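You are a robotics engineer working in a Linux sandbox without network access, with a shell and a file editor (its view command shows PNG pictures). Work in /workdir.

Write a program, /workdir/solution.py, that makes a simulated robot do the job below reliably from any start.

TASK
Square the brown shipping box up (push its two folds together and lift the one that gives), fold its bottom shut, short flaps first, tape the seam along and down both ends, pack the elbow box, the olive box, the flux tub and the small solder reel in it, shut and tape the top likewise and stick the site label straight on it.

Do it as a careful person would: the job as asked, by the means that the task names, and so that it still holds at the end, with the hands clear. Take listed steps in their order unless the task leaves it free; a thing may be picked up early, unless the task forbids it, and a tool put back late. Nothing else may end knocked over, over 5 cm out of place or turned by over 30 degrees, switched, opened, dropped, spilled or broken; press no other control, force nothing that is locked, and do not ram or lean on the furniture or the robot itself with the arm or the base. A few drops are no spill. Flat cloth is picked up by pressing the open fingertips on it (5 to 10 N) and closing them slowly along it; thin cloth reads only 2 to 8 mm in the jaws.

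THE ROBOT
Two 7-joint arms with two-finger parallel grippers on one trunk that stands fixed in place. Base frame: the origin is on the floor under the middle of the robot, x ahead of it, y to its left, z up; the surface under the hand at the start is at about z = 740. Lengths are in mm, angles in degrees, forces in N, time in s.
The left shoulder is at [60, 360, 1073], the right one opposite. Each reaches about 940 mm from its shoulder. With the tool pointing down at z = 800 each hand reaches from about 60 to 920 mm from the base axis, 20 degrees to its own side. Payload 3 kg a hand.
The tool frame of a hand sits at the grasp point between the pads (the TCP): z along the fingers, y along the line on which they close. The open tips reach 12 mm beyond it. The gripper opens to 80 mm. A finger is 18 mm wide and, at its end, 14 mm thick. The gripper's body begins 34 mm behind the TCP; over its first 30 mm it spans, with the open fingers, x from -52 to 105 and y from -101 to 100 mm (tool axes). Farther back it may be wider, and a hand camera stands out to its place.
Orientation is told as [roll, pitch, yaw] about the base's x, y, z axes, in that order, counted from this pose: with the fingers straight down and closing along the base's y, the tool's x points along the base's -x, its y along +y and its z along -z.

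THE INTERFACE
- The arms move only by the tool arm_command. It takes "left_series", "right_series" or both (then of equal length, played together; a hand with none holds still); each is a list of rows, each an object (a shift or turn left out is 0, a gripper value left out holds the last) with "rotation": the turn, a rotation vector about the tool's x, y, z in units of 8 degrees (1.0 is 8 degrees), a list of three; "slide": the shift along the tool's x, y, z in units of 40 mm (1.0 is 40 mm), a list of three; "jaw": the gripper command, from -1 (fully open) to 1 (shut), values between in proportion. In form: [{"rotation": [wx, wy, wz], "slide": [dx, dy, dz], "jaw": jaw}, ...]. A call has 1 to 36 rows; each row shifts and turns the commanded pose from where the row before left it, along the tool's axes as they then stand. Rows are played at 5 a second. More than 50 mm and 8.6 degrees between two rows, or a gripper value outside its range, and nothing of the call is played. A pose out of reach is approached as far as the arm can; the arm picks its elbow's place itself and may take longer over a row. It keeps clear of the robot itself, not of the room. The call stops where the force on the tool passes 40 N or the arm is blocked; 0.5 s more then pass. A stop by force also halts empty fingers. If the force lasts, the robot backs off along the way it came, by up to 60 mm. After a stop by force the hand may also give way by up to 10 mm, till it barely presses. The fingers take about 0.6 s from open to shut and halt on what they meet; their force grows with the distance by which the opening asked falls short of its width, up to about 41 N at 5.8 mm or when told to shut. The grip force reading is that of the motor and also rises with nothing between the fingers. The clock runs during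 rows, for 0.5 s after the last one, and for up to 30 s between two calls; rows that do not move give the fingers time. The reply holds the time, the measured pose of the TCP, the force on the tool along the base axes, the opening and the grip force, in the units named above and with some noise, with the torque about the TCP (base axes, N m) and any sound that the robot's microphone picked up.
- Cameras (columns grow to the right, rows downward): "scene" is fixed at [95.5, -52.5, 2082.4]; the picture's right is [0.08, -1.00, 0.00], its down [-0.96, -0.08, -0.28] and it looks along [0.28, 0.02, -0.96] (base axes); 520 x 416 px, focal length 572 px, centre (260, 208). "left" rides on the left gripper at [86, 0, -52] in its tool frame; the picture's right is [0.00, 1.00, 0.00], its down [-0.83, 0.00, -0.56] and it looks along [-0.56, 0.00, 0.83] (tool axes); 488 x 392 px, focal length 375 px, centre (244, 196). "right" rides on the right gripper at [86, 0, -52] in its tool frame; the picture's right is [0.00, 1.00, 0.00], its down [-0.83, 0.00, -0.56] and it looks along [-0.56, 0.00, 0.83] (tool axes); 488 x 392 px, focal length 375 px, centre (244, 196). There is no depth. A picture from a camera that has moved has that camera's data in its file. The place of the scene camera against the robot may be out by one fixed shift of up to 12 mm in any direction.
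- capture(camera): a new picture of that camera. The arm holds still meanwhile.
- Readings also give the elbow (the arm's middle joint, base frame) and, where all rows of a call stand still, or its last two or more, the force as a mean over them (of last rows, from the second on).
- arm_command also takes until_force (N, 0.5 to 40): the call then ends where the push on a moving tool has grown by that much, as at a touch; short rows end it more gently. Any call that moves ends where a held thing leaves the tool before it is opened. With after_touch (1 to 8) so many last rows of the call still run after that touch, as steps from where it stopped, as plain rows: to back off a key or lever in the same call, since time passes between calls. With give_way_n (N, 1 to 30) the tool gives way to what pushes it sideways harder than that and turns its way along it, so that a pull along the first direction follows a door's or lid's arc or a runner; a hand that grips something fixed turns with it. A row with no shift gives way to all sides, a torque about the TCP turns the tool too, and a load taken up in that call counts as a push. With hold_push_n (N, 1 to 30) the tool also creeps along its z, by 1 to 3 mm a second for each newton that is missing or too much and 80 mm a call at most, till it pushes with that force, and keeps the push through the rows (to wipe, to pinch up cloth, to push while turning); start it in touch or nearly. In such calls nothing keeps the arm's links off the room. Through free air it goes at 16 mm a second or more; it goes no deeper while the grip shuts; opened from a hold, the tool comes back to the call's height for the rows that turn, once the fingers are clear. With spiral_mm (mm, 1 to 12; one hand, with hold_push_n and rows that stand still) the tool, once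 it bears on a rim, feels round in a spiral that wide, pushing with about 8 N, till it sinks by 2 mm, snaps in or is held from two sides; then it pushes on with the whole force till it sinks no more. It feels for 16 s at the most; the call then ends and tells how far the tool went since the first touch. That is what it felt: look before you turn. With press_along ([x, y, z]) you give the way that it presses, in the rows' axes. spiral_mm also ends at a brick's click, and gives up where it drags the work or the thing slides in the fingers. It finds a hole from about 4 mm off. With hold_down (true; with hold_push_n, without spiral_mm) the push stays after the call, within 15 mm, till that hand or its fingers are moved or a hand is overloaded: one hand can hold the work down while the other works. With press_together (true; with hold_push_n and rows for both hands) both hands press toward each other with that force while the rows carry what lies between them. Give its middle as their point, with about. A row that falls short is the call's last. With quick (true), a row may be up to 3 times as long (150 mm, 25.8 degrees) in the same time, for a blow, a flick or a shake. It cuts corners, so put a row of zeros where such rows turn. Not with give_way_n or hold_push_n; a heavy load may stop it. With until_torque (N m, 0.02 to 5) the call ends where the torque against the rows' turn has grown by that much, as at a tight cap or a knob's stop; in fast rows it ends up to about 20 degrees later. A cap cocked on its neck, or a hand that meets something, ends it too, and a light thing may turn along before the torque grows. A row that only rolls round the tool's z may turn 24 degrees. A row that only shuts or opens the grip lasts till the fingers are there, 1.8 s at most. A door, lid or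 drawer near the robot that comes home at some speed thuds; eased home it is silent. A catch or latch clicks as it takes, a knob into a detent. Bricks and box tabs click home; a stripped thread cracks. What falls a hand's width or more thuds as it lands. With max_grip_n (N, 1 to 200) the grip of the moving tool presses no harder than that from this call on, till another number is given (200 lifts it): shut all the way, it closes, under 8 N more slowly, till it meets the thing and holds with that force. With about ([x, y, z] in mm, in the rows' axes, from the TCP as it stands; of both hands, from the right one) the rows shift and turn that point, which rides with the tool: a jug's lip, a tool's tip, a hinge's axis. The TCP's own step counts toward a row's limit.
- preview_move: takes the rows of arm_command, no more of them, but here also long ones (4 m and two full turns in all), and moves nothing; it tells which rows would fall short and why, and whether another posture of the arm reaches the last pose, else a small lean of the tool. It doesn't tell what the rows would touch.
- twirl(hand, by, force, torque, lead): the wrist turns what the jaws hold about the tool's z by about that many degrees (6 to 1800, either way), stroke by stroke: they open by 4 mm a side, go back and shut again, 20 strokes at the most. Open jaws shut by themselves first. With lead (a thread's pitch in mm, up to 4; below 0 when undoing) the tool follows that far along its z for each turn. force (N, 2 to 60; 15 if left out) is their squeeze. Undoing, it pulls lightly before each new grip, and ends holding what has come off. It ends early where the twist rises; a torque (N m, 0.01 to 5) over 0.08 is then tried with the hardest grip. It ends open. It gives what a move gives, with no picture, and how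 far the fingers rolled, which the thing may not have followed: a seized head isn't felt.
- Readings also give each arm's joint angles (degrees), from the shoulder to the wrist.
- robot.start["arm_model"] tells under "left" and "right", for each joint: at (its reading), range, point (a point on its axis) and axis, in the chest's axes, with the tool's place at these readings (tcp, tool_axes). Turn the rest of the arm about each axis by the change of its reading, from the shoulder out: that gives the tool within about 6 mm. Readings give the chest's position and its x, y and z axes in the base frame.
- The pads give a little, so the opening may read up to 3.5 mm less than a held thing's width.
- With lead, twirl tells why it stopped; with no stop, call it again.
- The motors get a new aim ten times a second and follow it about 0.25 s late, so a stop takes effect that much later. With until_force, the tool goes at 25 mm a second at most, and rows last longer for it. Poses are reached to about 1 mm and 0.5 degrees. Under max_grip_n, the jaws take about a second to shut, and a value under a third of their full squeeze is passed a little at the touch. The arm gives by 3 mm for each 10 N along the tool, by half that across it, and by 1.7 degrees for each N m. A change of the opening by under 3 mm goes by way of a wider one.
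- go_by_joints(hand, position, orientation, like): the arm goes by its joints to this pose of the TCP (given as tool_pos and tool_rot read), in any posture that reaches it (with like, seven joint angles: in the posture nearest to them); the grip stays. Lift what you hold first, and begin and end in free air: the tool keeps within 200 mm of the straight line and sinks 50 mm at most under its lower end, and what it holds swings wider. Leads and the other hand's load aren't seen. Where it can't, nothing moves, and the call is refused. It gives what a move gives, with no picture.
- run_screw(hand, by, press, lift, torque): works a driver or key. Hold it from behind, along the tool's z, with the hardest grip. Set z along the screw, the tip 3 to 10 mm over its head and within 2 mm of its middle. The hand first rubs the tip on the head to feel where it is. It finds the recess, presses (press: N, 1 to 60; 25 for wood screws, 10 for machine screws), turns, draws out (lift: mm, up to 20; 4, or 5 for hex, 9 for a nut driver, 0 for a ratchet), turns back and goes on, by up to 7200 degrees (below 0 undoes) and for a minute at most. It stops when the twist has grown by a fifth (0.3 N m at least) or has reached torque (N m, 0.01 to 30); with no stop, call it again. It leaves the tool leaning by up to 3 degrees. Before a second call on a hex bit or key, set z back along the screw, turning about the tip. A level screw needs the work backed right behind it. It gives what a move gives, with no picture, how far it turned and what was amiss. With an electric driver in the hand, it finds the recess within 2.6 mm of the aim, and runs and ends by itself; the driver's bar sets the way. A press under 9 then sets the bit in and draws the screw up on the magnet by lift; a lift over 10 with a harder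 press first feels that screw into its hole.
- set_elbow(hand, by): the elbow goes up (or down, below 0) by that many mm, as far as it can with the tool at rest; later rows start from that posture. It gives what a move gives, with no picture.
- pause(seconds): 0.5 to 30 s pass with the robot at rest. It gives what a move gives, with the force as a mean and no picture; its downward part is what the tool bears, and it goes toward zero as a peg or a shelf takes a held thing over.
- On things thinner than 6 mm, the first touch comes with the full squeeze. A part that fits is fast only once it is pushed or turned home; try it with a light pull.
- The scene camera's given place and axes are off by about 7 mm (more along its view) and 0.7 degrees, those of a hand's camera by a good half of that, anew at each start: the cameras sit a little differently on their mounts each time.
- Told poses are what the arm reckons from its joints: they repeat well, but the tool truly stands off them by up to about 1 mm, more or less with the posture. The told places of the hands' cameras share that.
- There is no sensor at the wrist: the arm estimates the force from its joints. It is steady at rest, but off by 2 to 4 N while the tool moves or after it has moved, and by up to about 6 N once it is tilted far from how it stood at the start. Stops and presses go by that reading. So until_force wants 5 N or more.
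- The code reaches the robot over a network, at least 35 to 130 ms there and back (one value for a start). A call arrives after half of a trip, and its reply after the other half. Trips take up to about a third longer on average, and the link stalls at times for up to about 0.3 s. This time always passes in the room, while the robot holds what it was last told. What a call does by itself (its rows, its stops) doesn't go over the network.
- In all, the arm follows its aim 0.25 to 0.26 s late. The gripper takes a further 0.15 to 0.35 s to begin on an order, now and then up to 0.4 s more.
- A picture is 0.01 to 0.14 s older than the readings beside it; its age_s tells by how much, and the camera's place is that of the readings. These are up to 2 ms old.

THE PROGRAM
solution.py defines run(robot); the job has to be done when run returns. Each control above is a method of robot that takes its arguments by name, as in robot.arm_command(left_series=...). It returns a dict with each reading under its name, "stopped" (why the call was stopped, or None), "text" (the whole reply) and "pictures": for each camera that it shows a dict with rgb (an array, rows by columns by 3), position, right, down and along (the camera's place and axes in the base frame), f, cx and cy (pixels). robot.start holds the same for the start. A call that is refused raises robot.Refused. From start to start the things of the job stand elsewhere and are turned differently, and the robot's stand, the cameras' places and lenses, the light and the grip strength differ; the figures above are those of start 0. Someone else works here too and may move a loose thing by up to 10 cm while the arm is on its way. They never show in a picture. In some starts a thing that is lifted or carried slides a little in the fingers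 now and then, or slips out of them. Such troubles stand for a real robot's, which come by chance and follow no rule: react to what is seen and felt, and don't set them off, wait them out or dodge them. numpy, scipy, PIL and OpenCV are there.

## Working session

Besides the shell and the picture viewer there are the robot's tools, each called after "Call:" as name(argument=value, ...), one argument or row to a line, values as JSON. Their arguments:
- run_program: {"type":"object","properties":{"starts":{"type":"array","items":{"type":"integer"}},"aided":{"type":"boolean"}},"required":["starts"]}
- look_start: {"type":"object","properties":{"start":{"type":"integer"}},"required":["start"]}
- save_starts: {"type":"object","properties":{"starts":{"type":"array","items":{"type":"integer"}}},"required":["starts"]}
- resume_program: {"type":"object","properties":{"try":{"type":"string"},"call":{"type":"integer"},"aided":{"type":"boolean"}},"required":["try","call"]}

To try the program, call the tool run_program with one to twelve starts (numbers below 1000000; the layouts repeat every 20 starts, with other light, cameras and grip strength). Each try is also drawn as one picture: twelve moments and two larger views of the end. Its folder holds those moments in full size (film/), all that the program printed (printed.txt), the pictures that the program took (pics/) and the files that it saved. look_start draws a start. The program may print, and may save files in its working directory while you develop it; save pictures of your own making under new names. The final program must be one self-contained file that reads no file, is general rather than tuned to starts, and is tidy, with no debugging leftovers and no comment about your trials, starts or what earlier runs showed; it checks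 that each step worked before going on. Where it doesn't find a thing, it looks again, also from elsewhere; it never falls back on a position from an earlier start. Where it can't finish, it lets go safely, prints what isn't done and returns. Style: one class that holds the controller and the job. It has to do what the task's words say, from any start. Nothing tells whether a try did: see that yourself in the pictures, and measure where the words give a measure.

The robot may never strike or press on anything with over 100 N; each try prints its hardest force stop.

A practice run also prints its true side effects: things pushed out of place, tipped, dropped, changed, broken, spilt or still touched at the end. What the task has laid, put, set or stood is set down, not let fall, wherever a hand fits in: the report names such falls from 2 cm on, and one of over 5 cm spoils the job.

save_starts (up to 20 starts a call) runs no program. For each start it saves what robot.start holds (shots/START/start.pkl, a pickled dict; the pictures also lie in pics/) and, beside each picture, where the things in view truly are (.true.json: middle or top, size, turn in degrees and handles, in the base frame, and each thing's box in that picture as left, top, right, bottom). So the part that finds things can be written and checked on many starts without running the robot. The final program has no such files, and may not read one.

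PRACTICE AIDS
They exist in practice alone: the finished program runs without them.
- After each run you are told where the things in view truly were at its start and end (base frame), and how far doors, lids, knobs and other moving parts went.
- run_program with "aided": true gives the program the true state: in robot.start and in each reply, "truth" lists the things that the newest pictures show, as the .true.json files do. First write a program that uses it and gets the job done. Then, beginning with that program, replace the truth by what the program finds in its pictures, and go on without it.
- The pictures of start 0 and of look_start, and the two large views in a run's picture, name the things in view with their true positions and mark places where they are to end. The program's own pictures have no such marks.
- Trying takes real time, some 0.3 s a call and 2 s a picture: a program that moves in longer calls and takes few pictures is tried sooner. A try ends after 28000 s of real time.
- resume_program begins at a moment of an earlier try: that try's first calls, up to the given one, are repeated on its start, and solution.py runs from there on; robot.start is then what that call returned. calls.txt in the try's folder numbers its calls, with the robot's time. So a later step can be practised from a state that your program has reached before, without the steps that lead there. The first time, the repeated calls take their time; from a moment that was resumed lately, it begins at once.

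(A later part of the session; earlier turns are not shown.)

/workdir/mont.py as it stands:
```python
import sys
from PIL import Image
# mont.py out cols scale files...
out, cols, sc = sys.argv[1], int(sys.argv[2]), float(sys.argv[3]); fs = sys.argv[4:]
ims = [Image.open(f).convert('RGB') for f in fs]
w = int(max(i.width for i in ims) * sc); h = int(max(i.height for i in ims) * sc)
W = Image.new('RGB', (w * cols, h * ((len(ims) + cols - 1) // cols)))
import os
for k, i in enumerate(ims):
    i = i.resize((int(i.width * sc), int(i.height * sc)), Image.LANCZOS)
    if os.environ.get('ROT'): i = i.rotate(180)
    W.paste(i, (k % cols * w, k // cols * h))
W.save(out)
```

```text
truly, at the end (base frame, mm): brown shipping box middle [274.0, -267.0, 876.0], turned -139.0 degrees; elbow box middle [516.0, 337.0, 764.0], turned -102.0 degrees; brown shipping box inside top [330.0, -333.0, 922.0], turned -139.0 degrees; olive box middle [408.0, 260.0, 760.0], turned -102.0 degrees; flux tub middle [496.0, 239.0, 764.0], turned -102.0 degrees; small solder reel middle [429.0, 360.0, 759.0], turned -102.0 degrees; site label middle [675.0, 148.0, 815.0], turned -63.0 degrees; brown shipping box back bottom flap middle [354.0, -370.0, 937.0], turned to 78.3 degrees (shut 90.0, open 0.0); brown shipping box front bottom flap middle [301.0, -299.0, 933.0], turned to 82.6 degrees (shut 90.0, open 0.0); brown shipping box right bottom flap middle [269.0, -388.0, 922.0], turned to 89.7 degrees (shut 90.0, open 0.0); brown shipping box left bottom flap middle [386.0, -282.0, 926.0], turned to 89.6 degrees (shut 90.0, open 0.0); brown shipping box back wall middle [384.0, -402.0, 879.0], turned to 92.3 degrees (shut 90.0, open 0.0); brown shipping box left wall middle [421.0, -255.0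, 880.0], turned to 87.7 degrees (shut 90.0, open 0.0); red tape gun middle [449.0, -232.0, 1110.0], turned -114.0 degrees; brown shipping box back top flap middle [387.0, -403.0, 785.0], turned to -0.7 degrees (shut 90.0, open 0.0); brown shipping box front top flap middle [277.0, -268.0, 782.0], turned to 0.8 degrees (shut 90.0, open 0.0)
truly, parts that move: brown shipping box left top flap turns from 90 (shut) to 0 (open) degrees: 0 at the start, 0 to 0 on the way, 0 at the end; brown shipping box left wall turns from 90 (shut) to 0 (open) degrees: 2 at the start, 2 to 130.8 on the way, 87.7 at the end; brown shipping box front top flap turns from 90 (shut) to 0 (open) degrees: 0 at the start, 0 to 4.5 on the way, 0.8 at the end; brown shipping box left bottom flap turns from 90 (shut) to 0 (open) degrees: 0 at the start, 0 to 147.6 on the way, 89.6 at the end; brown shipping box front bottom flap turns from 90 (shut) to 0 (open) degrees: 0 at the start, 0 to 90.3 on the way, 82.6 at the end; brown shipping box back top flap turns from 90 (shut) to 0 (open) degrees: 0 at the start, -1.4 to 0.3 on the way, -0.7 at the end; brown shipping box back wall turns from 90 (shut) to 0 (open) degrees: 178 at the start, 49.2 to 178 on the way, 92.3 at the end; brown shipping box back bottom flap turns from 90 (shut) to 0 (open) degrees: 0 at the start, 0 to 90.3 on the way, 78.3 at the end
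TROUBLE [113] the tape does not stick tape_bottom:1065 tape:1058 run_tape:1025 start_tape:974
TROUBLE [174] the tape does not stick tape_bottom:1065 tape:1058 run_tape:1025 start_tape:974
TROUBLE [239] the tape does not stick tape_bottom:1065 tape:1058 run_tape:1025 start_tape:974
TROUBLE [245] the right hand found no way: it found no way there; nothing moved let_go:345 put_gun_back:894 travel:305 swing:1306 swing:314
TROUBLE [251] the right hand found no way: it found no way there; nothing moved let_go:345 put_gun_back:894 travel:305 swing:1306 swing:314
GAVE UP tape its bottom

start 113: the program ran to its end; ended at 938 s after 375 calls; force stops 0; side effects: none; picture: runs/089_start113/film.png
truly, at the start (base frame, mm): elbow box middle [429.0, 324.0, 764.0], turned -24.0 degrees; brown shipping box inside top [469.0, -77.0, 828.0], turned -114.0 degrees; olive box middle [482.0, 203.0, 760.0], turned -24.0 degrees; flux tub middle [521.0, 284.0, 764.0], turned -24.0 degrees; small solder reel middle [388.0, 244.0, 759.0], turned -24.0 degrees; site label middle [649.0, 174.0, 815.0], turned -96.0 degrees; brown shipping box front top flap middle [595.0, -134.0, 742.0], turned to 0.0 degrees (shut 90.0, open 0.0); brown shipping box left top flap middle [606.0, -101.0, 749.0], turned to 0.0 degrees (shut 90.0, open 0.0); brown shipping box left wall middle [525.0, -63.0, 749.0], turned to 2.0 degrees (shut 90.0, open 0.0); brown shipping box back top flap middle [525.0, -289.0, 752.0], turned to 0.0 degrees (shut 90.0, open 0.0); brown shipping box back wall middle [440.0, -250.0, 752.0], turned to 178.0 degrees (shut 90.0, open 0.0); label feeder middle [675.0, 171.0, 777.0], turned -96.0 degrees; brown shipping box right top flap middle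 [507.0, -319.0, 745.0], turned to -0.0 degrees (shut 90.0, open 0.0); brown shipping box left bottom flap middle [443.0, -26.0, 749.0], turned to 0.0 degrees (shut 90.0, open 0.0); brown shipping box front bottom flap middle [425.0, -56.0, 742.0], turned to 0.0 degrees (shut 90.0, open 0.0); brown shipping box right wall middle [425.0, -282.0, 745.0], turned to 2.0 degrees (shut 90.0, open 0.0)
truly, at the end (base frame, mm): brown shipping box middle [576.0, -160.0, 792.0], turned -90.0 degrees; site label middle [445.0, -160.0, 845.0], turned 180.0 degrees; red tape gun middle [536.0, -524.0, 769.0], turned -18.0 degrees; order tray middle [452.0, 265.0, 746.0], turned -24.0 degrees; brown shipping box right top flap middle [491.0, -237.0, 839.0], turned to 90.0 degrees (shut 90.0, open 0.0); brown shipping box right wall middle [490.0, -280.0, 792.0], turned to 91.2 degrees (shut 90.0, open 0.0)
truly, parts that move: brown shipping box front top flap turns from 90 (shut) to 0 (open) degrees: 0 at the start, -43.1 to 90.3 on the way, 90.1 at the end; brown shipping box left top flap turns from 90 (shut) to 0 (open) degrees: 0 at the start, 0 to 147.3 on the way, 90 at the end; brown shipping box left wall turns from 90 (shut) to 0 (open) degrees: 2 at the start, 2 to 130.1 on the way, 91.2 at the end; brown shipping box back top flap turns from 90 (shut) to 0 (open) degrees: 0 at the start, -41.8 to 90.3 on the way, 90.2 at the end; brown shipping box back wall turns from 90 (shut) to 0 (open) degrees: 178 at the start, 49.9 to 178 on the way, 88.8 at the end; brown shipping box right top flap turns from 90 (shut) to 0 (open) degrees: -0 at the start, -0 to 145.3 on the way, 90 at the end; brown shipping box left bottom flap turns from 90 (shut) to 0 (open) degrees: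 0 at the start, 0 to 148.6 on the way, 89.7 at the end; brown shipping box front bottom flap turns from 90 (shut) to 0 (open) degrees: 0 at the start, 0 to 90.3 on the way, 90 at the end
DONE

start 115: the program ran to its end; ended at 504 s after 239 calls; force stops 0; side effects: order gun is still touched; picture: runs/089_start115/film.png
truly, at the start (base frame, mm): brown shipping box middle [462.0, -204.0, 742.0], turned -104.0 degrees; elbow box middle [422.0, 159.0, 764.0], turned -83.0 degrees; brown shipping box inside top [418.0, -193.0, 828.0], turned -104.0 degrees; olive box middle [345.0, 52.0, 760.0], turned -83.0 degrees; flux tub middle [435.0, 60.0, 764.0], turned -83.0 degrees; small solder reel middle [332.0, 153.0, 759.0], turned -83.0 degrees; site label middle [615.0, 90.0, 815.0], turned -119.0 degrees; label feeder middle [638.0, 77.0, 777.0], turned -119.0 degrees; brown shipping box front top flap middle [553.0, -226.0, 742.0], turned to 0.0 degrees (shut 90.0, open 0.0); brown shipping box back top flap middle [511.0, -391.0, 752.0], turned to 0.0 degrees (shut 90.0, open 0.0); brown shipping box left top flap middle [557.0, -191.0, 749.0], turned to 0.0 degrees (shut 90.0, open 0.0); brown shipping box back wall middle [420.0, -368.0, 752.0], turned to 178.0 degrees (shut 90.0, open 0.0); brown shipping box left wall middle [470.0, -170.0, 749.0], turned to 2.0 degrees (shut 90.0, open 0.0); shipping box leaflet middle [813.0, -293.0, 873.0], turned -84.0 degrees; order tray middle [383.0, 109.0, 746.0], turned -83.0 degrees; brown shipping box left bottom flap middle [383.0, -148.0, 749.0], turned to 0.0 degrees (shut 90.0, open 0.0)
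truly, at the end (base frame, mm): elbow box middle [422.0, 159.0, 764.0], turned -83.0 degrees; olive box middle [345.0, 52.0, 760.0], turned -83.0 degrees; flux tub middle [435.0, 60.0, 764.0], turned -83.0 degrees; small solder reel middle [332.0, 153.0, 759.0], turned -83.0 degrees; site label middle [615.0, 90.0, 815.0], turned -119.0 degrees; brown shipping box front bottom flap middle [299.0, -270.0, 956.0], turned to 48.9 degrees (shut 90.0, open 0.0); brown shipping box back bottom flap middle [350.0, -363.0, 953.0], turned to 53.4 degrees (shut 90.0, open 0.0); brown shipping box left bottom flap middle [391.0, -274.0, 924.0], turned to 89.0 degrees (shut 90.0, open 0.0); brown shipping box back wall middle [369.0, -392.0, 876.0], turned to 92.2 degrees (shut 90.0, open 0.0); red tape gun middle [585.0, -645.0, 977.0], turned 2.0 degrees; brown shipping box back top flap middle [370.0, -393.0, 783.0], turned to -0.9 degrees (shut 90.0, open 0.0)
truly, parts that move: brown shipping box front top flap turns from 90 (shut) to 0 (open) degrees: 0 at the start, 0 to 3.1 on the way, 1 at the end; brown shipping box back top flap turns from 90 (shut) to 0 (open) degrees: 0 at the start, -1 to 1 on the way, -0.9 at the end; brown shipping box left top flap turns from 90 (shut) to 0 (open) degrees: 0 at the start, 0 to 0 on the way, 0 at the end; brown shipping box back wall turns from 90 (shut) to 0 (open) degrees: 178 at the start, 49 to 178 on the way, 92.2 at the end; brown shipping box left wall turns from 90 (shut) to 0 (open) degrees: 2 at the start, 2 to 131 on the way, 87.8 at the end; brown shipping box left bottom flap turns from 90 (shut) to 0 (open) degrees: 0 at the start, 0 to 147 on the way, 89 at the end; brown shipping box back bottom flap turns from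 90 (shut) to 0 (open) degrees: 0 at the start, 0 to 90.3 on the way, 53.4 at the end; brown shipping box front bottom flap turns from 90 (shut) to 0 (open) degrees: 0 at the start, 0 to 90.3 on the way, 48.9 at the end
TROUBLE [111] the tape does not stick tape_bottom:1065 tape:1058 run_tape:1025 start_tape:974
TROUBLE [169] the tape does not stick tape_bottom:1065 tape:1058 run_tape:1025 start_tape:974
TROUBLE [227] the tape does not stick tape_bottom:1065 tape:1058 run_tape:1025 start_tape:974
TROUBLE [233] the right hand found no way: it found no way there; nothing moved let_go:345 put_gun_back:894 travel:305 swing:1306 swing:314
TROUBLE [239] the right hand found no way: it found no way there; nothing moved let_go:345 put_gun_back:894 travel:305 swing:1306 swing:314
GAVE UP tape its bottom

start 116: the program ran to its end; ended at 1054 s after 421 calls; force stops 2, the hardest at 40 N; side effects: none; picture: runs/089_start116/film.png
truly, at the start (base frame, mm): elbow box middle [466.0, 239.0, 764.0], turned -93.0 degrees; brown shipping box inside top [468.0, -204.0, 828.0], turned -63.0 degrees; olive box middle [371.0, 147.0, 760.0], turned -93.0 degrees; flux tub middle [460.0, 139.0, 764.0], turned -93.0 degrees; small solder reel middle [376.0, 248.0, 759.0], turned -93.0 degrees; site label middle [664.0, 73.0, 815.0], turned -75.0 degrees; order tray middle [418.0, 196.0, 746.0], turned -93.0 degrees; brown shipping box back wall middle [586.0, -335.0, 752.0], turned to 178.0 degrees (shut 90.0, open 0.0); brown shipping box back bottom flap middle [502.0, -378.0, 752.0], turned to 0.0 degrees (shut 90.0, open 0.0); brown shipping box back top flap middle [669.0, -292.0, 752.0], turned to 0.0 degrees (shut 90.0, open 0.0); brown shipping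 box left wall middle [492.0, -153.0, 749.0], turned to 2.0 degrees (shut 90.0, open 0.0); label feeder middle [689.0, 80.0, 777.0], turned -75.0 degrees; brown shipping box front bottom flap middle [424.0, -227.0, 742.0], turned to 0.0 degrees (shut 90.0, open 0.0); brown shipping box front top flap middle [591.0, -141.0, 742.0], turned to 0.0 degrees (shut 90.0, open 0.0); brown shipping box left bottom flap middle [412.0, -194.0, 749.0], turned to 0.0 degrees (shut 90.0, open 0.0); brown shipping box left top flap middle [572.0, -111.0, 749.0], turned to 0.0 degrees (shut 90.0, open 0.0)
truly, at the end (base frame, mm): brown shipping box middle [579.0, -157.0, 792.0], turned -90.0 degrees; site label middle [451.0, -155.0, 845.0], turned -179.0 degrees; brown shipping box right top flap middle [493.0, -235.0, 839.0], turned to 90.0 degrees (shut 90.0, open 0.0); order tray middle [419.0, 196.0, 746.0], turned -93.0 degrees; brown shipping box right wall middle [493.0, -278.0, 792.0], turned to 90.1 degrees (shut 90.0, open 0.0); red tape gun middle [592.0, -574.0, 769.0], turned -14.0 degrees
truly, parts that move: brown shipping box back wall turns from 90 (shut) to 0 (open) degrees: 178 at the start, 49.1 to 178 on the way, 89.9 at the end; brown shipping box back bottom flap turns from 90 (shut) to 0 (open) degrees: 0 at the start, 0 to 90.3 on the way, 90 at the end; brown shipping box back top flap turns from 90 (shut) to 0 (open) degrees: 0 at the start, -43.2 to 90.4 on the way, 90.3 at the end; brown shipping box left wall turns from 90 (shut) to 0 (open) degrees: 2 at the start, 2 to 130.9 on the way, 90.1 at the end; brown shipping box front bottom flap turns from 90 (shut) to 0 (open) degrees: 0 at the start, 0 to 90.4 on the way, 90 at the end; brown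 shipping box front top flap turns from 90 (shut) to 0 (open) degrees: 0 at the start, -42.6 to 90.3 on the way, 90.2 at the end; brown shipping box left bottom flap turns from 90 (shut) to 0 (open) degrees: 0 at the start, 0 to 146.8 on the way, 89.7 at the end; brown shipping box left top flap turns from 90 (shut) to 0 (open) degrees: 0 at the start, 0 to 151.7 on the way, 92.1 at the end
TROUBLE [108] stopped in row 5 (left hand): the force on the tool passed its limit at 40 N (the readings are from after the  tape_bottom:1065 tape:1058 run_tape:1031 end_tape:1008 stick_on_wall:964 bear_on_wall:1333 bear_on_wall:956
TROUBLE [366] stopped in row 5 (left hand): the force on the tool passed its limit at 40 N (the readings are from after the  tape_top:1068 tape:1058 run_tape:1031 end_tape:1009 bear_on_wall:1333 bear_on_wall:956
DONE

start 118: the program ran to its end; ended at 946 s after 380 calls; force stops 0; side effects: none; picture: runs/089_start118/film.png
truly, at the start (base frame, mm): brown shipping box middle [519.0, -36.0, 742.0], turned -75.0 degrees; elbow box middle [500.0, 262.0, 764.0], turned -157.0 degrees; brown shipping box inside top [475.0, -47.0, 828.0], turned -75.0 degrees; olive box middle [376.0, 308.0, 760.0], turned -157.0 degrees; flux tub middle [407.0, 224.0, 764.0], turned -157.0 degrees; small solder reel middle [470.0, 347.0, 759.0], turned -157.0 degrees; site label middle [671.0, 218.0, 815.0], turned -86.0 degrees; brown shipping box left wall middle [510.0, -2.0, 749.0], turned to 2.0 degrees (shut 90.0, open 0.0); brown shipping box left bottom flap middle [423.0, -25.0, 749.0], turned to 0.0 degrees (shut 90.0, open 0.0); brown shipping box front bottom flap middle [428.0, -60.0, 742.0], turned to 0.0 degrees (shut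 90.0, open 0.0); brown shipping box left top flap middle [597.0, 21.0, 749.0], turned to 0.0 degrees (shut 90.0, open 0.0); brown shipping box front top flap middle [609.0, -12.0, 742.0], turned to 0.0 degrees (shut 90.0, open 0.0); brown shipping box back wall middle [561.0, -200.0, 752.0], turned to 178.0 degrees (shut 90.0, open 0.0); brown shipping box back bottom flap middle [470.0, -224.0, 752.0], turned to 0.0 degrees (shut 90.0, open 0.0); order tray middle [441.0, 287.0, 746.0], turned -157.0 degrees; brown shipping box back top flap middle [652.0, -177.0, 752.0], turned to 0.0 degrees (shut 90.0, open 0.0)
truly, at the end (base frame, mm): brown shipping box middle [577.0, -161.0, 792.0], turned -91.0 degrees; site label middle [448.0, -161.0, 845.0], turned 179.0 degrees; order tray middle [441.0, 287.0, 746.0], turned -157.0 degrees; brown shipping box right top flap middle [490.0, -238.0, 839.0], turned to 90.0 degrees (shut 90.0, open 0.0); red tape gun middle [584.0, -460.0, 769.0], turned 17.0 degrees; brown shipping box right wall middle [489.0, -281.0, 792.0], turned to 90.7 degrees (shut 90.0, open 0.0)
truly, parts that move: brown shipping box left wall turns from 90 (shut) to 0 (open) degrees: 2 at the start, 2 to 130.2 on the way, 90.7 at the end; brown shipping box left bottom flap turns from 90 (shut) to 0 (open) degrees: 0 at the start, 0 to 149.5 on the way, 89.7 at the end; brown shipping box front bottom flap turns from 90 (shut) to 0 (open) degrees: 0 at the start, 0 to 90.3 on the way, 90 at the end; brown shipping box left top flap turns from 90 (shut) to 0 (open) degrees: 0 at the start, 0 to 144.1 on the way, 90 at the end; brown shipping box front top flap turns from 90 (shut) to 0 (open) degrees: 0 at the start, -43.7 to 90.3 on the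 way, 90.1 at the end; brown shipping box back wall turns from 90 (shut) to 0 (open) degrees: 178 at the start, 49.8 to 178 on the way, 89.3 at the end; brown shipping box back bottom flap turns from 90 (shut) to 0 (open) degrees: 0 at the start, 0 to 90.3 on the way, 90 at the end; brown shipping box back top flap turns from 90 (shut) to 0 (open) degrees: 0 at the start, -41.4 to 90.3 on the way, 90.2 at the end
DONE

start 119: the program ran to its end; ended at 505 s after 255 calls; force stops 0; side effects: order gun is still touched; picture: runs/089_start119/film.png
truly, at the start (base frame, mm): elbow box middle [485.0, 100.0, 764.0], turned -179.0 degrees; brown shipping box inside top [481.0, -181.0, 828.0], turned -114.0 degrees; olive box middle [386.0, 188.0, 760.0], turned -179.0 degrees; flux tub middle [385.0, 98.0, 764.0], turned -179.0 degrees; small solder reel middle [488.0, 190.0, 759.0], turned -179.0 degrees; site label middle [635.0, 61.0, 815.0], turned -110.0 degrees; label feeder middle [659.0, 52.0, 777.0], turned -110.0 degrees; order tray middle [439.0, 144.0, 746.0], turned -179.0 degrees; brown shipping box front top flap middle [608.0, -238.0, 742.0], turned to 0.0 degrees (shut 90.0, open 0.0); brown shipping box left top flap middle [618.0, -204.0, 749.0], turned to 0.0 degrees (shut 90.0, open 0.0); brown shipping box back top flap middle [539.0, -393.0, 752.0], turned to 0.0 degrees (shut 90.0, open 0.0); brown shipping box left wall middle [536.0, -167.0, 749.0], turned to 2.0 degrees (shut 90.0, open 0.0); brown shipping box back wall middle [453.0, -355.0, 752.0], turned to 178.0 degrees (shut 90.0, open 0.0); brown shipping box left bottom flap middle [454.0, -131.0, 749.0], turned to 0.0 degrees (shut 90.0, open 0.0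); brown shipping box front bottom flap middle [436.0, -161.0, 742.0], turned to 0.0 degrees (shut 90.0, open 0.0); brown shipping box back bottom flap middle [367.0, -317.0, 752.0], turned to 0.0 degrees (shut 90.0, open 0.0)
truly, at the end (base frame, mm): brown shipping box middle [346.0, -261.0, 876.0], turned -152.0 degrees; elbow box middle [485.0, 100.0, 764.0], turned -179.0 degrees; olive box middle [386.0, 188.0, 760.0], turned -179.0 degrees; flux tub middle [385.0, 98.0, 764.0], turned -179.0 degrees; small solder reel middle [488.0, 190.0, 759.0], turned -179.0 degrees; site label middle [635.0, 61.0, 815.0], turned -110.0 degrees; brown shipping box front bottom flap middle [359.0, -287.0, 959.0], turned to 42.6 degrees (shut 90.0, open 0.0); brown shipping box right bottom flap middle [314.0, -378.0, 923.0], turned to 90.2 degrees (shut 90.0, open 0.0); brown shipping box back bottom flap middle [406.0, -390.0, 956.0], turned to 47.9 degrees (shut 90.0, open 0.0); red tape gun middle [660.0, -556.0, 1159.0], turned -18.0 degrees; brown shipping box left bottom flap middle [452.0, -302.0, 922.0], turned to 92.3 degrees (shut 90.0, open 0.0); brown shipping box back wall middle [421.0, -418.0, 876.0], turned to 92.3 degrees (shut 90.0, open 0.0); brown shipping box left wall middle [491.0, -283.0, 876.0], turned to 87.7 degrees (shut 90.0, open 0.0); brown shipping box front top flap middle [346.0, -262.0, 783.0], turned to 1.0 degrees (shut 90.0, open 0.0); brown shipping box back top flap middle [421.0, -418.0, 783.0], turned to -0.4 degrees (shut 90.0, open 0.0); brown shipping box left top flap middle [491.0, -283.0, 787.0], turned to 0.0 degrees (shut 90.0, open 0.0)
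truly, parts that move: brown shipping box front top flap turns from 90 (shut) to 0 (open) degrees: 0 at the start, 0 to 3.1 on the way, 1 at the end; brown shipping box left top flap turns from 90 (shut) to 0 (open) degrees: 0 at the start, 0 to 0 on the way, 0 at the end; brown shipping box back top flap turns from 90 (shut) to 0 (open) degrees: 0 at the start, -0.9 to 0.3 on the way, -0.4 at the end; brown shipping box left wall turns from 90 (shut) to 0 (open) degrees: 2 at the start, 2 to 130.5 on the way, 87.7 at the end; brown shipping box back wall turns from 90 (shut) to 0 (open) degrees: 178 at the start, 49.5 to 178 on the way, 92.3 at the end; brown shipping box left bottom flap turns from 90 (shut) to 0 (open) degrees: 0 at the start, 0 to 152.7 on the way, 92.3 at the end; brown shipping box front bottom flap turns from 90 (shut) to 0 (open) degrees: 0 at the start, 0 to 90.3 on the way, 42.6 at the end; brown shipping box back bottom flap turns from 90 (shut) to 0 (open) degrees: 0 at the start, 0 to 90.3 on the way, 47.9 at the end
TROUBLE [122] the tape does not stick tape_bottom:1065 tape:1058 run_tape:1025 start_tape:974
TROUBLE [181] the tape does not stick tape_bottom:1065 tape:1058 run_tape:1025 start_tape:974
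TROUBLE [243] the tape does not stick tape_bottom:1065 tape:1058 run_tape:1025 start_tape:974
TROUBLE [249] the right hand found no way: it found no way there; nothing moved let_go:345 put_gun_back:894 travel:305 swing:1306 swing:314
TROUBLE [255] the right hand found no way: it found no way there; nothing moved let_go:345 put_gun_back:894 travel:305 swing:1306 swing:314
GAVE UP tape its bottom

start 103: the program ran to its end; ended at 494 s after 249 calls; force stops 0; side effects: order gun is still touched; picture: runs/089_start103/film.png
truly, at the start (base frame, mm): elbow box middle [404.0, 86.0, 764.0], turned 96.0 degrees; brown shipping box inside top [401.0, -185.0, 828.0], turned -74.0 degrees; olive box middle [484.0, 192.0, 760.0], turned 96.0 degrees; flux tub middle [394.0, 186.0, 764.0], turned 96.0 degrees; small solder reel middle [494.0, 91.0, 759.0], turned 96.0 degrees; site label middle [663.0, 139.0, 815.0], turned -66.0 degrees; brown shipping box back top flap middle [580.0, -311.0, 752.0], turned to 0.0 degrees (shut 90.0, open 0.0); brown shipping box back wall middle [490.0, -337.0, 752.0], turned to 178.0 degrees (shut 90.0, open 0.0); brown shipping box right wall middle [499.0, -371.0, 745.0], turned to 2.0 degrees (shut 90.0, open 0.0); order tray middle [444.0, 136.0, 746.0], turned 96.0 degrees; brown shipping box front top flap middle [535.0, -148.0, 742.0], turned to 0.0 degrees (shut 90.0, open 0.0); shipping box leaflet middle [870.0, -298.0, 873.0], turned -103.0 degrees; brown shipping box left top flap middle [521.0, -115.0, 749.0], turned to 0.0 degrees (shut 90.0, open 0.0); brown shipping box back bottom flap middle [399.0, -362.0, 752.0], turned to 0.0 degrees (shut 90.0, open 0.0); label feeder middle [686.0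, 149.0, 777.0], turned -66.0 degrees; brown shipping box right bottom flap middle [413.0, -395.0, 745.0], turned to -0.0 degrees (shut 90.0, open 0.0)
truly, at the end (base frame, mm): brown shipping box middle [327.0, -257.0, 876.0], turned -156.0 degrees; elbow box middle [404.0, 86.0, 764.0], turned 96.0 degrees; olive box middle [484.0, 192.0, 760.0], turned 96.0 degrees; flux tub middle [394.0, 186.0, 764.0], turned 96.0 degrees; small solder reel middle [494.0, 91.0, 759.0], turned 96.0 degrees; site label middle [663.0, 139.0, 815.0], turned -66.0 degrees; brown shipping box front bottom flap middle [341.0, -288.0, 954.0], turned to 50.9 degrees (shut 90.0, open 0.0); brown shipping box right bottom flap middle [289.0, -371.0, 922.0], turned to 91.2 degrees (shut 90.0, open 0.0); brown shipping box back bottom flap middle [378.0, -388.0, 954.0], turned to 50.9 degrees (shut 90.0, open 0.0); brown shipping box right wall middle [248.0, -387.0, 876.0], turned to 87.7 degrees (shut 90.0, open 0.0); brown shipping box left bottom flap middle [431.0, -304.0, 924.0], turned to 88.9 degrees (shut 90.0, open 0.0); red tape gun middle [665.0, -606.0, 1048.0], turned -16.0 degrees; brown shipping box back wall middle [392.0, -418.0, 876.0], turned to 92.3 degrees (shut 90.0, open 0.0); brown shipping box left wall middle [471.0, -288.0, 876.0], turned to 87.7 degrees (shut 90.0, open 0.0); brown shipping box front top flap middle [328.0, -257.0, 783.0], turned to 0.6 degrees (shut 90.0, open 0.0); brown shipping box right top flap middle [248.0, -387.0, 787.0], turned to -0.0 degrees (shut 90.0, open 0.0)
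truly, parts that move: brown shipping box back top flap turns from 90 (shut) to 0 (open) degrees: 0 at the start, -1.2 to 0.2 on the way, -0.7 at the end; brown shipping box back wall turns from 90 (shut) to 0 (open) degrees: 178 at the start, 49.4 to 178 on the way, 92.3 at the end; brown shipping box right wall turns from 90 (shut) to 0 (open) degrees: 2 at the start, 2 to 130.6 on the way, 87.7 at the end; brown shipping box front top flap turns from 90 (shut) to 0 (open) degrees: 0 at the start, 0 to 1.9 on the way, 0.6 at the end; brown shipping box left top flap turns from 90 (shut) to 0 (open) degrees: 0 at the start, 0 to 0 on the way, 0 at the end; brown shipping box back bottom flap turns from 90 (shut) to 0 (open) degrees: 0 at the start, 0 to 90.3 on the way, 50.9 at the end; brown shipping box right bottom flap turns from 90 (shut) to 0 (open) degrees: -0 at the start, -0 to 150.8 on the way, 91.2 at the end; brown shipping box front bottom flap turns from 90 (shut) to 0 (open) degrees: 0 at the start, 0 to 90.3 on the way, 50.9 at the end
TROUBLE [113] the tape does not stick tape_bottom:1065 tape:1058 run_tape:1025 start_tape:974
TROUBLE [174] the tape does not stick tape_bottom:1065 tape:1058 run_tape:1025 start_tape:974
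TROUBLE [237] the tape does not stick tape_bottom:1065 tape:1058 run_tape:1025 start_tape:974
TROUBLE [243] the right hand found no way: it found no way there; nothing moved let_go:345 put_gun_back:894 travel:305 swing:1306 swing:314
TROUBLE [249] the right hand found no way: it found no way there; nothing moved let_go:345 put_gun_back:894 travel:305 swing:1306 swing:314
GAVE UP tape its bottom

start 114: the program ran to its end; ended at 1057 s after 435 calls; force stops 2, the hardest at 40 N; side effects: none; picture: runs/089_start114/film.png
truly, at the start (base frame, mm): elbow box middle [438.0, 371.0, 764.0], turned -73.0 degrees; brown shipping box inside top [375.0, -33.0, 828.0], turned -92.0 degrees; olive box middle [382.0, 251.0, 760.0], turned -73.0 degrees; flux tub middle [468.0, 275.0, 764.0], turned -73.0 degrees; small solder reel middle [351.0, 348.0, 759.0], turned -73.0 degrees; site label middle [599.0, 202.0, 815.0], turned -101.0 degrees; brown shipping box left top flap middle [510.0, -2.0, 749.0], turned to 0.0 degrees (shut 90.0, open 0.0); brown shipping box front top flap middle [513.0, -37.0, 742.0], turned to 0.0 degrees (shut 90.0, open 0.0); brown shipping box left wall middle [420.0, 1.0, 749.0], turned to 2.0 degrees (shut 90.0, open 0.0); brown shipping box back top flap middle [508.0, -207.0, 752.0], turned to 0.0 degrees (shut 90.0, open 0.0); brown shipping box left bottom flap middle [331.0, 3.0, 749.0], turned to 0.0 degrees (shut 90.0, open 0.0); brown shipping box back wall middle [414.0, -204.0, 752.0], turned to 178.0 degrees (shut 90.0, open 0.0); brown shipping box front bottom flap middle [326.0, -32.0, 742.0], turned to 0.0 degrees (shut 90.0, open 0.0); order tray middle [409.0, 314.0, 746.0], turned -73.0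 degrees; brown shipping box back bottom flap middle [320.0, -201.0, 752.0], turned to 0.0 degrees (shut 90.0, open 0.0); label feeder middle [625.0, 197.0, 777.0], turned -101.0 degrees
truly, at the end (base frame, mm): brown shipping box middle [576.0, -159.0, 792.0], turned -89.0 degrees; site label middle [444.0, -156.0, 845.0], turned -180.0 degrees; red tape gun middle [478.0, -481.0, 769.0], turned -17.0 degrees; order tray middle [409.0, 314.0, 746.0], turned -73.0 degrees; brown shipping box right top flap middle [491.0, -236.0, 839.0], turned to 90.0 degrees (shut 90.0, open 0.0); brown shipping box right wall middle [491.0, -280.0, 792.0], turned to 91.4 degrees (shut 90.0, open 0.0); label feeder middle [625.0, 197.0, 777.0], turned -101.0 degrees
truly, parts that move: brown shipping box left top flap turns from 90 (shut) to 0 (open) degrees: 0 at the start, 0 to 148.4 on the way, 90 at the end; brown shipping box front top flap turns from 90 (shut) to 0 (open) degrees: 0 at the start, -43.3 to 90.3 on the way, 90.2 at the end; brown shipping box left wall turns from 90 (shut) to 0 (open) degrees: 2 at the start, 2 to 130.9 on the way, 91.4 at the end; brown shipping box back top flap turns from 90 (shut) to 0 (open) degrees: 0 at the start, -42.3 to 90.3 on the way, 90.2 at the end; brown shipping box left bottom flap turns from 90 (shut) to 0 (open) degrees: 0 at the start, 0 to 149.6 on the way, 89.7 at the end; brown shipping box back wall turns from 90 (shut) to 0 (open) degrees: 178 at the start, 49.1 to 178 on the way, 88.6 at the end; brown shipping box front bottom flap turns from 90 (shut) to 0 (open) degrees: 0 at the start, 0 to 90.4 on the way, 90 at the end; brown shipping box back bottom flap turns from 90 (shut) to 0 (open) degrees: 0 at the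 start, 0 to 90.3 on the way, 90 at the end
TROUBLE [308] stopped in row 4 (left hand): the force on the tool passed its limit at 40 N (the readings are from after the  tape_top:1068 tape:1058 run_tape:1030
DONE

start 101: the program ran to its end; ended at 850 s after 395 calls; force stops 1, the hardest at 40 N; side effects: none; picture: runs/089_start101/film.png
truly, at the start (base frame, mm): brown shipping box middle [571.0, -206.0, 742.0], turned -87.0 degrees; elbow box middle [623.0, 253.0, 764.0], turned -83.0 degrees; brown shipping box inside top [527.0, -209.0, 828.0], turned -87.0 degrees; olive box middle [545.0, 146.0, 760.0], turned -83.0 degrees; flux tub middle [635.0, 154.0, 764.0], turned -83.0 degrees; small solder reel middle [533.0, 247.0, 759.0], turned -83.0 degrees; site label middle [762.0, 26.0, 815.0], turned -84.0 degrees; brown shipping box back wall middle [581.0, -376.0, 752.0], turned to 178.0 degrees (shut 90.0, open 0.0); brown shipping box back bottom flap middle [487.0, -381.0, 752.0], turned to 0.0 degrees (shut 90.0, open 0.0); brown shipping box back top flap middle [675.0, -370.0, 752.0], turned to 0.0 degrees (shut 90.0, open 0.0); brown shipping box left wall middle [569.0, -171.0, 749.0], turned to 2.0 degrees (shut 90.0, open 0.0); brown shipping box front bottom flap middle [477.0, -212.0, 742.0], turned to 0.0 degrees (shut 90.0, open 0.0); order tray middle [584.0, 203.0, 746.0], turned -83.0 degrees; brown shipping box left bottom flap middle [479.0, -176.0, 749.0], turned to 0.0 degrees (shut 90.0, open 0.0); brown shipping box front top flap middle [665.0, -201.0, 742.0], turned to 0.0 degrees (shut 90.0, open 0.0); brown shipping box left top flap middle [659.0, -166.0, 749.0], turned to 0.0 degrees (shut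 90.0, open 0.0)
truly, at the end (base frame, mm): brown shipping box middle [418.0, -229.0, 876.0], turned -127.0 degrees; elbow box middle [623.0, 253.0, 764.0], turned -83.0 degrees; brown shipping box inside top [488.0, -281.0, 921.0], turned -127.0 degrees; olive box middle [545.0, 146.0, 760.0], turned -83.0 degrees; flux tub middle [635.0, 154.0, 764.0], turned -83.0 degrees; small solder reel middle [533.0, 247.0, 759.0], turned -83.0 degrees; site label middle [762.0, 26.0, 815.0], turned -84.0 degrees; brown shipping box right bottom flap middle [440.0, -348.0, 923.0], turned to 90.2 degrees (shut 90.0, open 0.0); brown shipping box back bottom flap middle [519.0, -312.0, 927.0], turned to 90.2 degrees (shut 90.0, open 0.0); brown shipping box right wall middle [413.0, -382.0, 876.0], turned to 87.7 degrees (shut 90.0, open 0.0); brown shipping box front bottom flap middle [453.0, -255.0, 927.0], turned to 90.3 degrees (shut 90.0, open 0.0); brown shipping box back wall middle [554.0, -338.0, 876.0], turned to 92.3 degrees (shut 90.0, open 0.0); brown shipping box left bottom flap middle [531.0, -220.0, 923.0], turned to 90.0 degrees (shut 90.0, open 0.0); brown shipping box right top flap middle [414.0, -381.0, 787.0], turned to 1.3 degrees (shut 90.0, open 0.0); brown shipping box back top flap middle [554.0, -338.0, 783.0], turned to -0.2 degrees (shut 90.0, open 0.0); brown shipping box left wall middle [559.0, -186.0, 876.0], turned to 87.7 degrees (shut 90.0, open 0.0)
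truly, parts that move: brown shipping box back wall turns from 90 (shut) to 0 (open) degrees: 178 at the start, 50.4 to 178 on the way, 92.3 at the end; brown shipping box back bottom flap turns from 90 (shut) to 0 (open) degrees: 0 at the start, 0 to 90.3 on the way, 90.2 at the end; brown shipping box back top flap turns from 90 (shut) to 0 (open) degrees: 0 at the start, -2.4 to 1.5 on the way, -0.2 at the end; brown shipping box left wall turns from 90 (shut) to 0 (open) degrees: 2 at the start, 2 to 129.6 on the way, 87.7 at the end; brown shipping box front bottom flap turns from 90 (shut) to 0 (open) degrees: 0 at the start, 0 to 90.3 on the way, 90.3 at the end; brown shipping box left bottom flap turns from 90 (shut) to 0 (open) degrees: 0 at the start, 0 to 146.5 on the way, 90 at the end; brown shipping box front top flap turns from 90 (shut) to 0 (open) degrees: 0 at the start, 0 to 5.3 on the way, 1.7 at the end; brown shipping box left top flap turns from 90 (shut) to 0 (open) degrees: 0 at the start, 0 to 0 on the way, 0 at the end
TROUBLE [47] stopped in row 2 (left hand): the force on the tool passed its limit at 40 N (the readings are from after the  quarter_turn:715
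TROUBLE [130] the tape does not stick tape_bottom:1065 tape:1058 run_tape:1025 start_tape:974
TROUBLE [190] the tape does not stick tape_bottom:1065 tape:1058 run_tape:1025 start_tape:974
TROUBLE [247] a pose was out of reach tape_bottom:1065 tape:1058 run_tape:1031 end_tape:1000
TROUBLE [336] a pose was out of reach quarter_turn:711
TROUBLE [352] a pose was out of reach quarter_turn:711
TROUBLE [368] a pose was out of reach quarter_turn:711
TROUBLE [384] a pose was out of reach quarter_turn:711
GAVE UP turn it on its side
```

```bash
cd /workdir && for s in 102 108 110 113 116 118 114 112 115 119 103 101; do echo "$s $(grep -m1 -o 'grip [0-9.]*' runs/089_start$s/log.txt) $(grep -m1 -o 'gun reach.*]' runs/089_start$s/log.txt)"; done; for s in 112 103; do echo "-- $s"; awk '/== 4/{f=1} f{print} /TROUBLE/{if(f)exit}' runs/089_start$s/log.txt | grep -v "swing\|found" | cut -c1-170 | sed 's/  */ /g; s/stick_on_wall:[0-9]*//' ; done
```

```text
102 grip 27.0 gun reach 268.0 [-17.4  32.5 266. ]
108 grip 25.1 gun reach 269.4 [-17.8  32.5 267.4]
110 grip 22.7 gun reach 267.6 [-24.5  32.5 264.7]
113 grip 25.7 gun reach 270.6 [-13.3  32.5 269.1]
116 grip 44.7 gun reach 267.3 [-19.8  32.5 265. ]
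118 grip 29.3 gun reach 270.0 [-13.4  32.5 268.5]
114 grip 35.6 gun reach 269.0 [-18.   32.5 266.9]
112 grip 42.0 gun reach 266.7 [-25.6  32.5 263.6]
115 grip 25.8 gun reach 267.8 [-24.4  32.5 264.9]
119 grip 28.4 gun reach 266.8 [-25.3  32.5 263.7]
103 grip 37.0 gun reach 266.3 [-26.3  32.5 263.1]
101 grip 31.2 gun reach 266.9 [-24.7  32.5 263.9]
-- 112
== 4 tape its bottom (call 67)
[74 still_there:1319] still match 0.77 gain 0.05 [ 2. 0.8 -0.3]
[80 take_gun:856] STOP stopped in row 10 (right hand): touch [ 448.3 299.7 1151.8] [ 570.2 -540.9 1019.3]
[82 sight_gun:1316] gun reach 266.7 [-25.6 32.5 263.6] grip 42.0
[87 run_tape:1022] roller [-161.1 40. ] [-161.2 41.2 -2.6] 21.9 [-0.9 -2. -4.2] [-1.7 -1. -0.6] 
[90 start_tape:971] roller [-146.1 -45. 3. ] [-145.9 -45.3 1.4] 21.9 [-0.3 0.5 -4.8] [-0.9 1.5 13.1] 
[91 start_tape:972] roller [-128.1 -45. 3. ] [-131.3 -45.9 1.9] 21.9 [-1. 1.7 -4.7] [-0.7 0.6 12.7] 
[92 bear_on_wall:1333] wall (-45.0, 6) [-138. -44.5] pry 0.0 [-0.6 4.1 -5.1] 
[93 bear_on_wall:1333] wall (-45.0, 6) [-137.5 -45.5] pry 0.6 [ 0.1 5.5 -4.9] 
[94 bear_on_wall:1333] wall (-45.0, 6) [-134.7 -45.2] pry 1.1 [-0.1 6.1 -4.3] 
[95 bear_on_wall:1333] wall (-45.0, 6) [-131.8 -45.1] pry 1.7 [-0.3 5.5 -4.6] 
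[96 bear_on_wall:1333] wall (-45.0, 6) [-133.4 -45.3] pry 3.1 [ 0.9 7.2 -5.3] 
[97 bear_on_wall:1333] wall (-45.0, 6) [-130.4 -45. ] pry 3.6 [ 0.1 6.4 -5.2] 
[98 bear_on_wall:1333] wall (-45.0, 6) [-131.2 -44.9] pry 5.0 [ 0.5 7.2 -3.5] 
[99 bear_on_wall:1333] wall (-45.0, 6) [-132.5 -44.6] pry 6.4 [ 1. 6.2 -4.7] 
[100 bear_on_wall:1333] wall (-45.0, 6) [-131.6 -45.6] pry 7.5 [ 0.3 6.5 -3.7] 
[101 bear_on_wall:1333] wall (-45.0, 6) [-129. -44.9] pry 8.1 [ 0.5 5.5 -4.6] 
[102 bear_on_wall:1333] wall (-45.0, 6) [-129.7 -44.5] pry 9.4 [ 0.2 7.6 -4.7] 
[103 bear_on_wall:1333] wall (-45.0, 6) [-131.9 -44.6] pry 10.8 [ 0.8 7.4 -3.4] 
[104 bear_on_wall:1333] wall (-45.0, 6) [-133.4 -44. ] pry 12.8 [ 0.8 7. -4.8] 
[105 bear_on_wall:1333] wall (-45.0, 6) [-133.4 -44.4] pry 13.9 [ 0.9 7. -5.4] 
[106 bear_on_wall:1333] wall (-45.0, 6) [-131.5 -44.7] pry 14.4 [ 1.2 7.5 -4.9] 
[107 bear_on_wall:1333] wall (-45.0, 6) [-132.9 -44.1] pry 15.8 [ 1.1 7.2 -4.7] 
[108 bear_on_wall:1333] wall (-45.0, 6) [-135.6 -44.3] pry 17.8 [ 1.2 8.2 -5.1] 
[109 bear_on_wall:1333] wall (-45.0, 6) [-136.9 -44. ] pry 19.2 [-0.5 7.7 -5.1] 
[110 bear_on_wall:1333] wall (-45.0, 6) [-136.8 -44.3] pry 20.3 [-0.5 7.7 -4.8] 
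[111 bear_on_wall:1333] wall (-45.0, 6) [-141.9 -43.9] pry 22.2 [-0.5 8.8 -5.4] 
[112 bear_on_wall:1333] wall (-45.0, 6) [-142.1 -44.5] pry 23.6 [-0.3 8.6 -5.1] 
[113 bear_on_wall:1333] wall (-45.0, 6) [-142.3 -44.1] pry 24.7 [ 0.1 9. -4. ] 
TROUBLE [113] the tape does not stick tape_bottom:1065 tape:1058 run_tape:1025 start_tape:974
-- 103
== 4 tape its bottom (call 68)
[75 still_there:1319] still match 0.78 gain 0.05 [ 2.8 -1.1 -0.2]
[81 take_gun:856] STOP stopped in row 10 (right hand): touch [ 450.1 299.6 1151.2] [ 602. -609.2 1018.9]
[83 sight_gun:1316] gun reach 266.3 [-26.3 32.5 263.1] grip 37.0
[88 run_tape:1022] roller [-161.1 40. ] [-163.8 41.6 -2.2] 21.9 [ 0. 0.5 -3.6] [1. 0.7 0.5] 
[91 start_tape:971] roller [-146.1 -45. 3. ] [-146.7 -45.3 0.2] 21.9 [-0.1 1.1 -2.9] [ 1.2 1.9 16. ] 
[92 start_tape:972] roller [-128.1 -45. 3. ] [-132.4 -45.9 0.9] 21.9 [-1.1 1.4 -3.8] [ 1.8 1.5 15.1] 
[93 bear_on_wall:1333] wall (-45.0, 6) [-138.7 -45.2] pry 0.0 [ 0.2 2.3 -3.3] 
[94 bear_on_wall:1333] wall (-45.0, 6) [-137.6 -45. ] pry 0.6 [ 2.4 4.3 -3.1] 
[95 bear_on_wall:1333] wall (-45.0, 6) [-134.3 -45.4] pry 1.1 [ 0.1 5.3 -2. ] 
[96 bear_on_wall:1333] wall (-45.0, 6) [-133.6 -45.1] pry 1.9 [-0.9 6.1 -3.8] 
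[97 bear_on_wall:1333] wall (-45.0, 6) [-131.9 -45.2] pry 2.8 [-0.5 4.3 -4. ] 
[98 bear_on_wall:1333] wall (-45.0, 6) [-134.6 -45.5] pry 4.7 [-0.2 3.8 -2.3] 
[99 bear_on_wall:1333] wall (-45.0, 6) [-132.1 -45.1] pry 5.3 [ 0.9 4.7 -3.8] 
[100 bear_on_wall:1333] wall (-45.0, 6) [-132.6 -44.8] pry 6.7 [ 1. 4.3 -4.1] 
[101 bear_on_wall:1333] wall (-45.0, 6) [-134.1 -44.2] pry 8.1 [ 0.6 3.7 -4.1] 
[102 bear_on_wall:1333] wall (-45.0, 6) [-132.2 -45.5] pry 8.9 [-0.2 5.7 -2.6] 
[103 bear_on_wall:1333] wall (-45.0, 6) [-132.7 -44.4] pry 10.3 [ 1. 6.4 -3.6] 
[104 bear_on_wall:1333] wall (-45.0, 6) [-131.6 -44.5] pry 11.1 [ 1.4 6. -3. ] 
[105 bear_on_wall:1333] wall (-45.0, 6) [-135.4 -43.8] pry 13.1 [ 1.8 6.1 -2.9] 
[106 bear_on_wall:1333] wall (-45.0, 6) [-134. -44.9] pry 14.2 [ 1.9 5.9 -3. ] 
[107 bear_on_wall:1333] wall (-45.0, 6) [-135.7 -44.2] pry 15.8 [ 1.7 7.2 -2.9] 
[108 bear_on_wall:1333] wall (-45.0, 6) [-137.9 -44. ] pry 17.2 [ 0.9 6.8 -1.3] 
[109 bear_on_wall:1333] wall (-45.0, 6) [-138. -44.6] pry 18.3 [-0.3 7.1 -2.5] 
[110 bear_on_wall:1333] wall (-45.0, 6) [-139.8 -44.1] pry 20.0 [-0.3 7.3 -3.6] 
[111 bear_on_wall:1333] wall (-45.0, 6) [-142.3 -43.7] pry 21.7 [ 1. 8.4 -3.3] 
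[112 bear_on_wall:1333] wall (-45.0, 6) [-143.9 -44.5] pry 23.3 [-0.5 7.2 -2. ] 
[113 bear_on_wall:1333] wall (-45.0, 6) [-146.2 -44.7] pry 24.7 [-1.4 6.3 -4.1] 
TROUBLE [113] the tape does not stick tape_bottom:1065 tape:1058 run_tape:1025 start_tape:974
```

```bash
cd /workdir && for s in 112 113 103 101; do echo $s $(ls runs/089_start$s/pics | grep right.png | sed 's/_right.png//' | head -30 | tr '\n' ' '); grep "gun reach\|found box\|TROUBLE" runs/089_start$s/log.txt | cut -c1-100 | sed -n '6,16p'; done; ls runs/089_start112/film
```

```text
112 000 003 007 010 013 023 026 029 046 048 067 069 088 090 092 096 105 158 160 162 166 175 228 230 232 236 244
[53] found box [ 495.  -154.8   -0.6] 0
[67] found box [ 500.3 -151.7   -5.3] 0
[69] found box [ 499.7 -150.9   -6. ] 0
[82 sight_gun:1316] gun reach 266.7 [-25.6  32.5 263.6] grip 42.0
TROUBLE [113] the tape does not stick tape_bottom:1065 tape:1058 run_tape:1025 start_tape:974
[131] found box [ 451.7 -242.3  -19.1] 0
[144 sight_gun:1316] gun reach 265.6 [-26.4  32.5 262.4] grip 42.0
TROUBLE [174] the tape does not stick tape_bottom:1065 tape:1058 run_tape:1025 start_tape:974
[195] found box [ 374.5 -313.3  -41.3] 0
[208 sight_gun:1316] gun reach 266.0 [-24.4  32.5 263.1] grip 42.0
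TROUBLE [239] the tape does not stick tape_bottom:1065 tape:1058 run_tape:1025 start_tape:974
113 000 003 007 010 013 023 032 035 052 055 073 075 094 096 098 102 111 166 172 175 190 192 207 209 217 236 254 273 291 307
[57] found box [ 490.  -158.6   -0.5] 0
[71] found box [ 487.3 -157.4   -4.1] 0
[73] found box [ 487.  -156.4   -4.1] 0
[86 sight_gun:1316] gun reach 270.6 [-13.3  32.5 269.1] grip 25.7
[134] found box [ 486.7 -158.9   -3.8] 0
[142] found box [ 486.8 -158.    -3.6] 0
[155] found box [ 489.4 -191.1   -0.7] 0
[157] found box [ 489.1 -191.1   -0.6] 0
[171] found box [ 488.3 -156.8   -0.5] 0
[173] found box [ 488.1 -157.1   -0.7] 0
[180] found box [ 486.8 -156.4    0.3] 0
103 000 003 007 010 013 023 026 029 046 048 067 070 090 092 095 098 108 160 162 164 167 176 228 231 233 236 245
[53] found box [ 494.3 -156.1    0.2] 0
[68] found box [ 497.6 -153.2   -3.7] 0
[70] found box [ 497.9 -152.9   -4.2] 0
[83 sight_gun:1316] gun reach 266.3 [-26.3  32.5 263.1] grip 37.0
TROUBLE [113] the tape does not stick tape_bottom:1065 tape:1058 run_tape:1025 start_tape:974
[131] found box [ 456.6 -234.5  -20.9] 0
[144 sight_gun:1316] gun reach 266.6 [-29.2  32.5 263. ] grip 37.0
TROUBLE [174] the tape does not stick tape_bottom:1065 tape:1058 run_tape:1025 start_tape:974
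[194] found box [ 401.  -303.8  -44.5] 0
[207 sight_gun:1316] gun reach 266.4 [-27.   32.5 263.1] grip 36.7
TROUBLE [237] the tape does not stick tape_bottom:1065 tape:1058 run_tape:1025 start_tape:974
101 000 003 007 010 014 017 027 030 033 050 052 073 091 093 111 114 116 119 129 179 181 184 187 196 244 246 248 251 260 305
[56] found box [ 522.5 -287.1   -0.5] 0
[70] found box [ 523.1 -157.1   -0.3] 0
[72] found box [ 522.8 -157.4   -0.4] 0
[86] found box [ 525.6 -153.4   -3.7] 0
[88] found box [ 525.7 -153.4   -4. ] 0
[101 sight_gun:1316] gun reach 266.9 [-24.7  32.5 263.9] grip 31.2
TROUBLE [130] the tape does not stick tape_bottom:1065 tape:1058 run_tape:1025 start_tape:974
[148] found box [ 491.8 -224.6  -21.4] 0
[161 sight_gun:1316] gun reach 267.6 [-25.3  32.5 264.6] grip 30.9
TROUBLE [190] the tape does not stick tape_bottom:1065 tape:1058 run_tape:1025 start_tape:974
[207] found box [ 474.2 -272.4  -45.6] 0
00_0s.png
01_27s.png
02_47s.png
03_84s.png
04_109s.png
05_141s.png
06_185s.png
07_224s.png
08_284s.png
09_353s.png
10_414s.png
11_484s.png
```

```bash
cd /workdir && python3 mont.py v/a.png 3 0.9 runs/089_start112/pics/{088,105,160}_right.png runs/089_start113/pics/{094,111}_right.png runs/089_start112/film/07_224s.png; for s in 102 108 110 113 116 118 114 112 115 119 103 101; do echo $s $(grep -m1 -o "mount.*" runs/089_start$s/log.txt) $(awk '/== 4/{f=1} f&&/found box/{print $4,$5,$6,$7; exit}' runs/089_start$s/log.txt); done
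```

```text
102 mount [-2.1 -1.2 -1.8] [-2.7 0.7 -4. ] [ 490.1 -154.5 -4.9]
108 mount [ 0. -0.4 -3.6] [-0.4 1.1 1.6] [ 490.2 -161.6 -4.3]
110 mount [-2.6 -0.7 -6.7] [ 1.3 -3.8 3.9] [ 492.1 -161.7 -3.7]
113 mount [-2.1 -2.1 2. ] [-0.8 0.3 -1.4] [ 487. -156.4 -4.1]
116 mount [ 0.9 -0.2 -9.9] [-2.4 -2.5 -6.3] [ 494.2 -154.6 -2.4]
118 mount [-0.4 3.6 -9.5] [1.4 0.3 3.6] [ 491.5 -163.4 -3.8]
114 mount [-0.3 2.2 -0.7] [-0.3 1. 2.6] [ 486.6 -155.5 -3.6]
112 mount [ 1.5 3.5 -11.6] [ -2.3 -0.6 -11.1] [ 499.7 -150.9 -6.
115 mount [ 1.2 -2.6 -1.1] [-5.9 1. -6.3] [ 498.2 -168.7 -3.4]
119 mount [-2. 0.2 0.3] [ 5.5 2.3 -3.3] [ 494.7 -170.4 -3.1]
103 mount [-0.3 1.6 -3.6] [ 1.7 -1.2 -5.9] [ 497.9 -152.9 -4.2]
101 mount [-3.2 1. 4.2] [ 0.9 -2. -9.9] [ 525.7 -153.4 -4.
```

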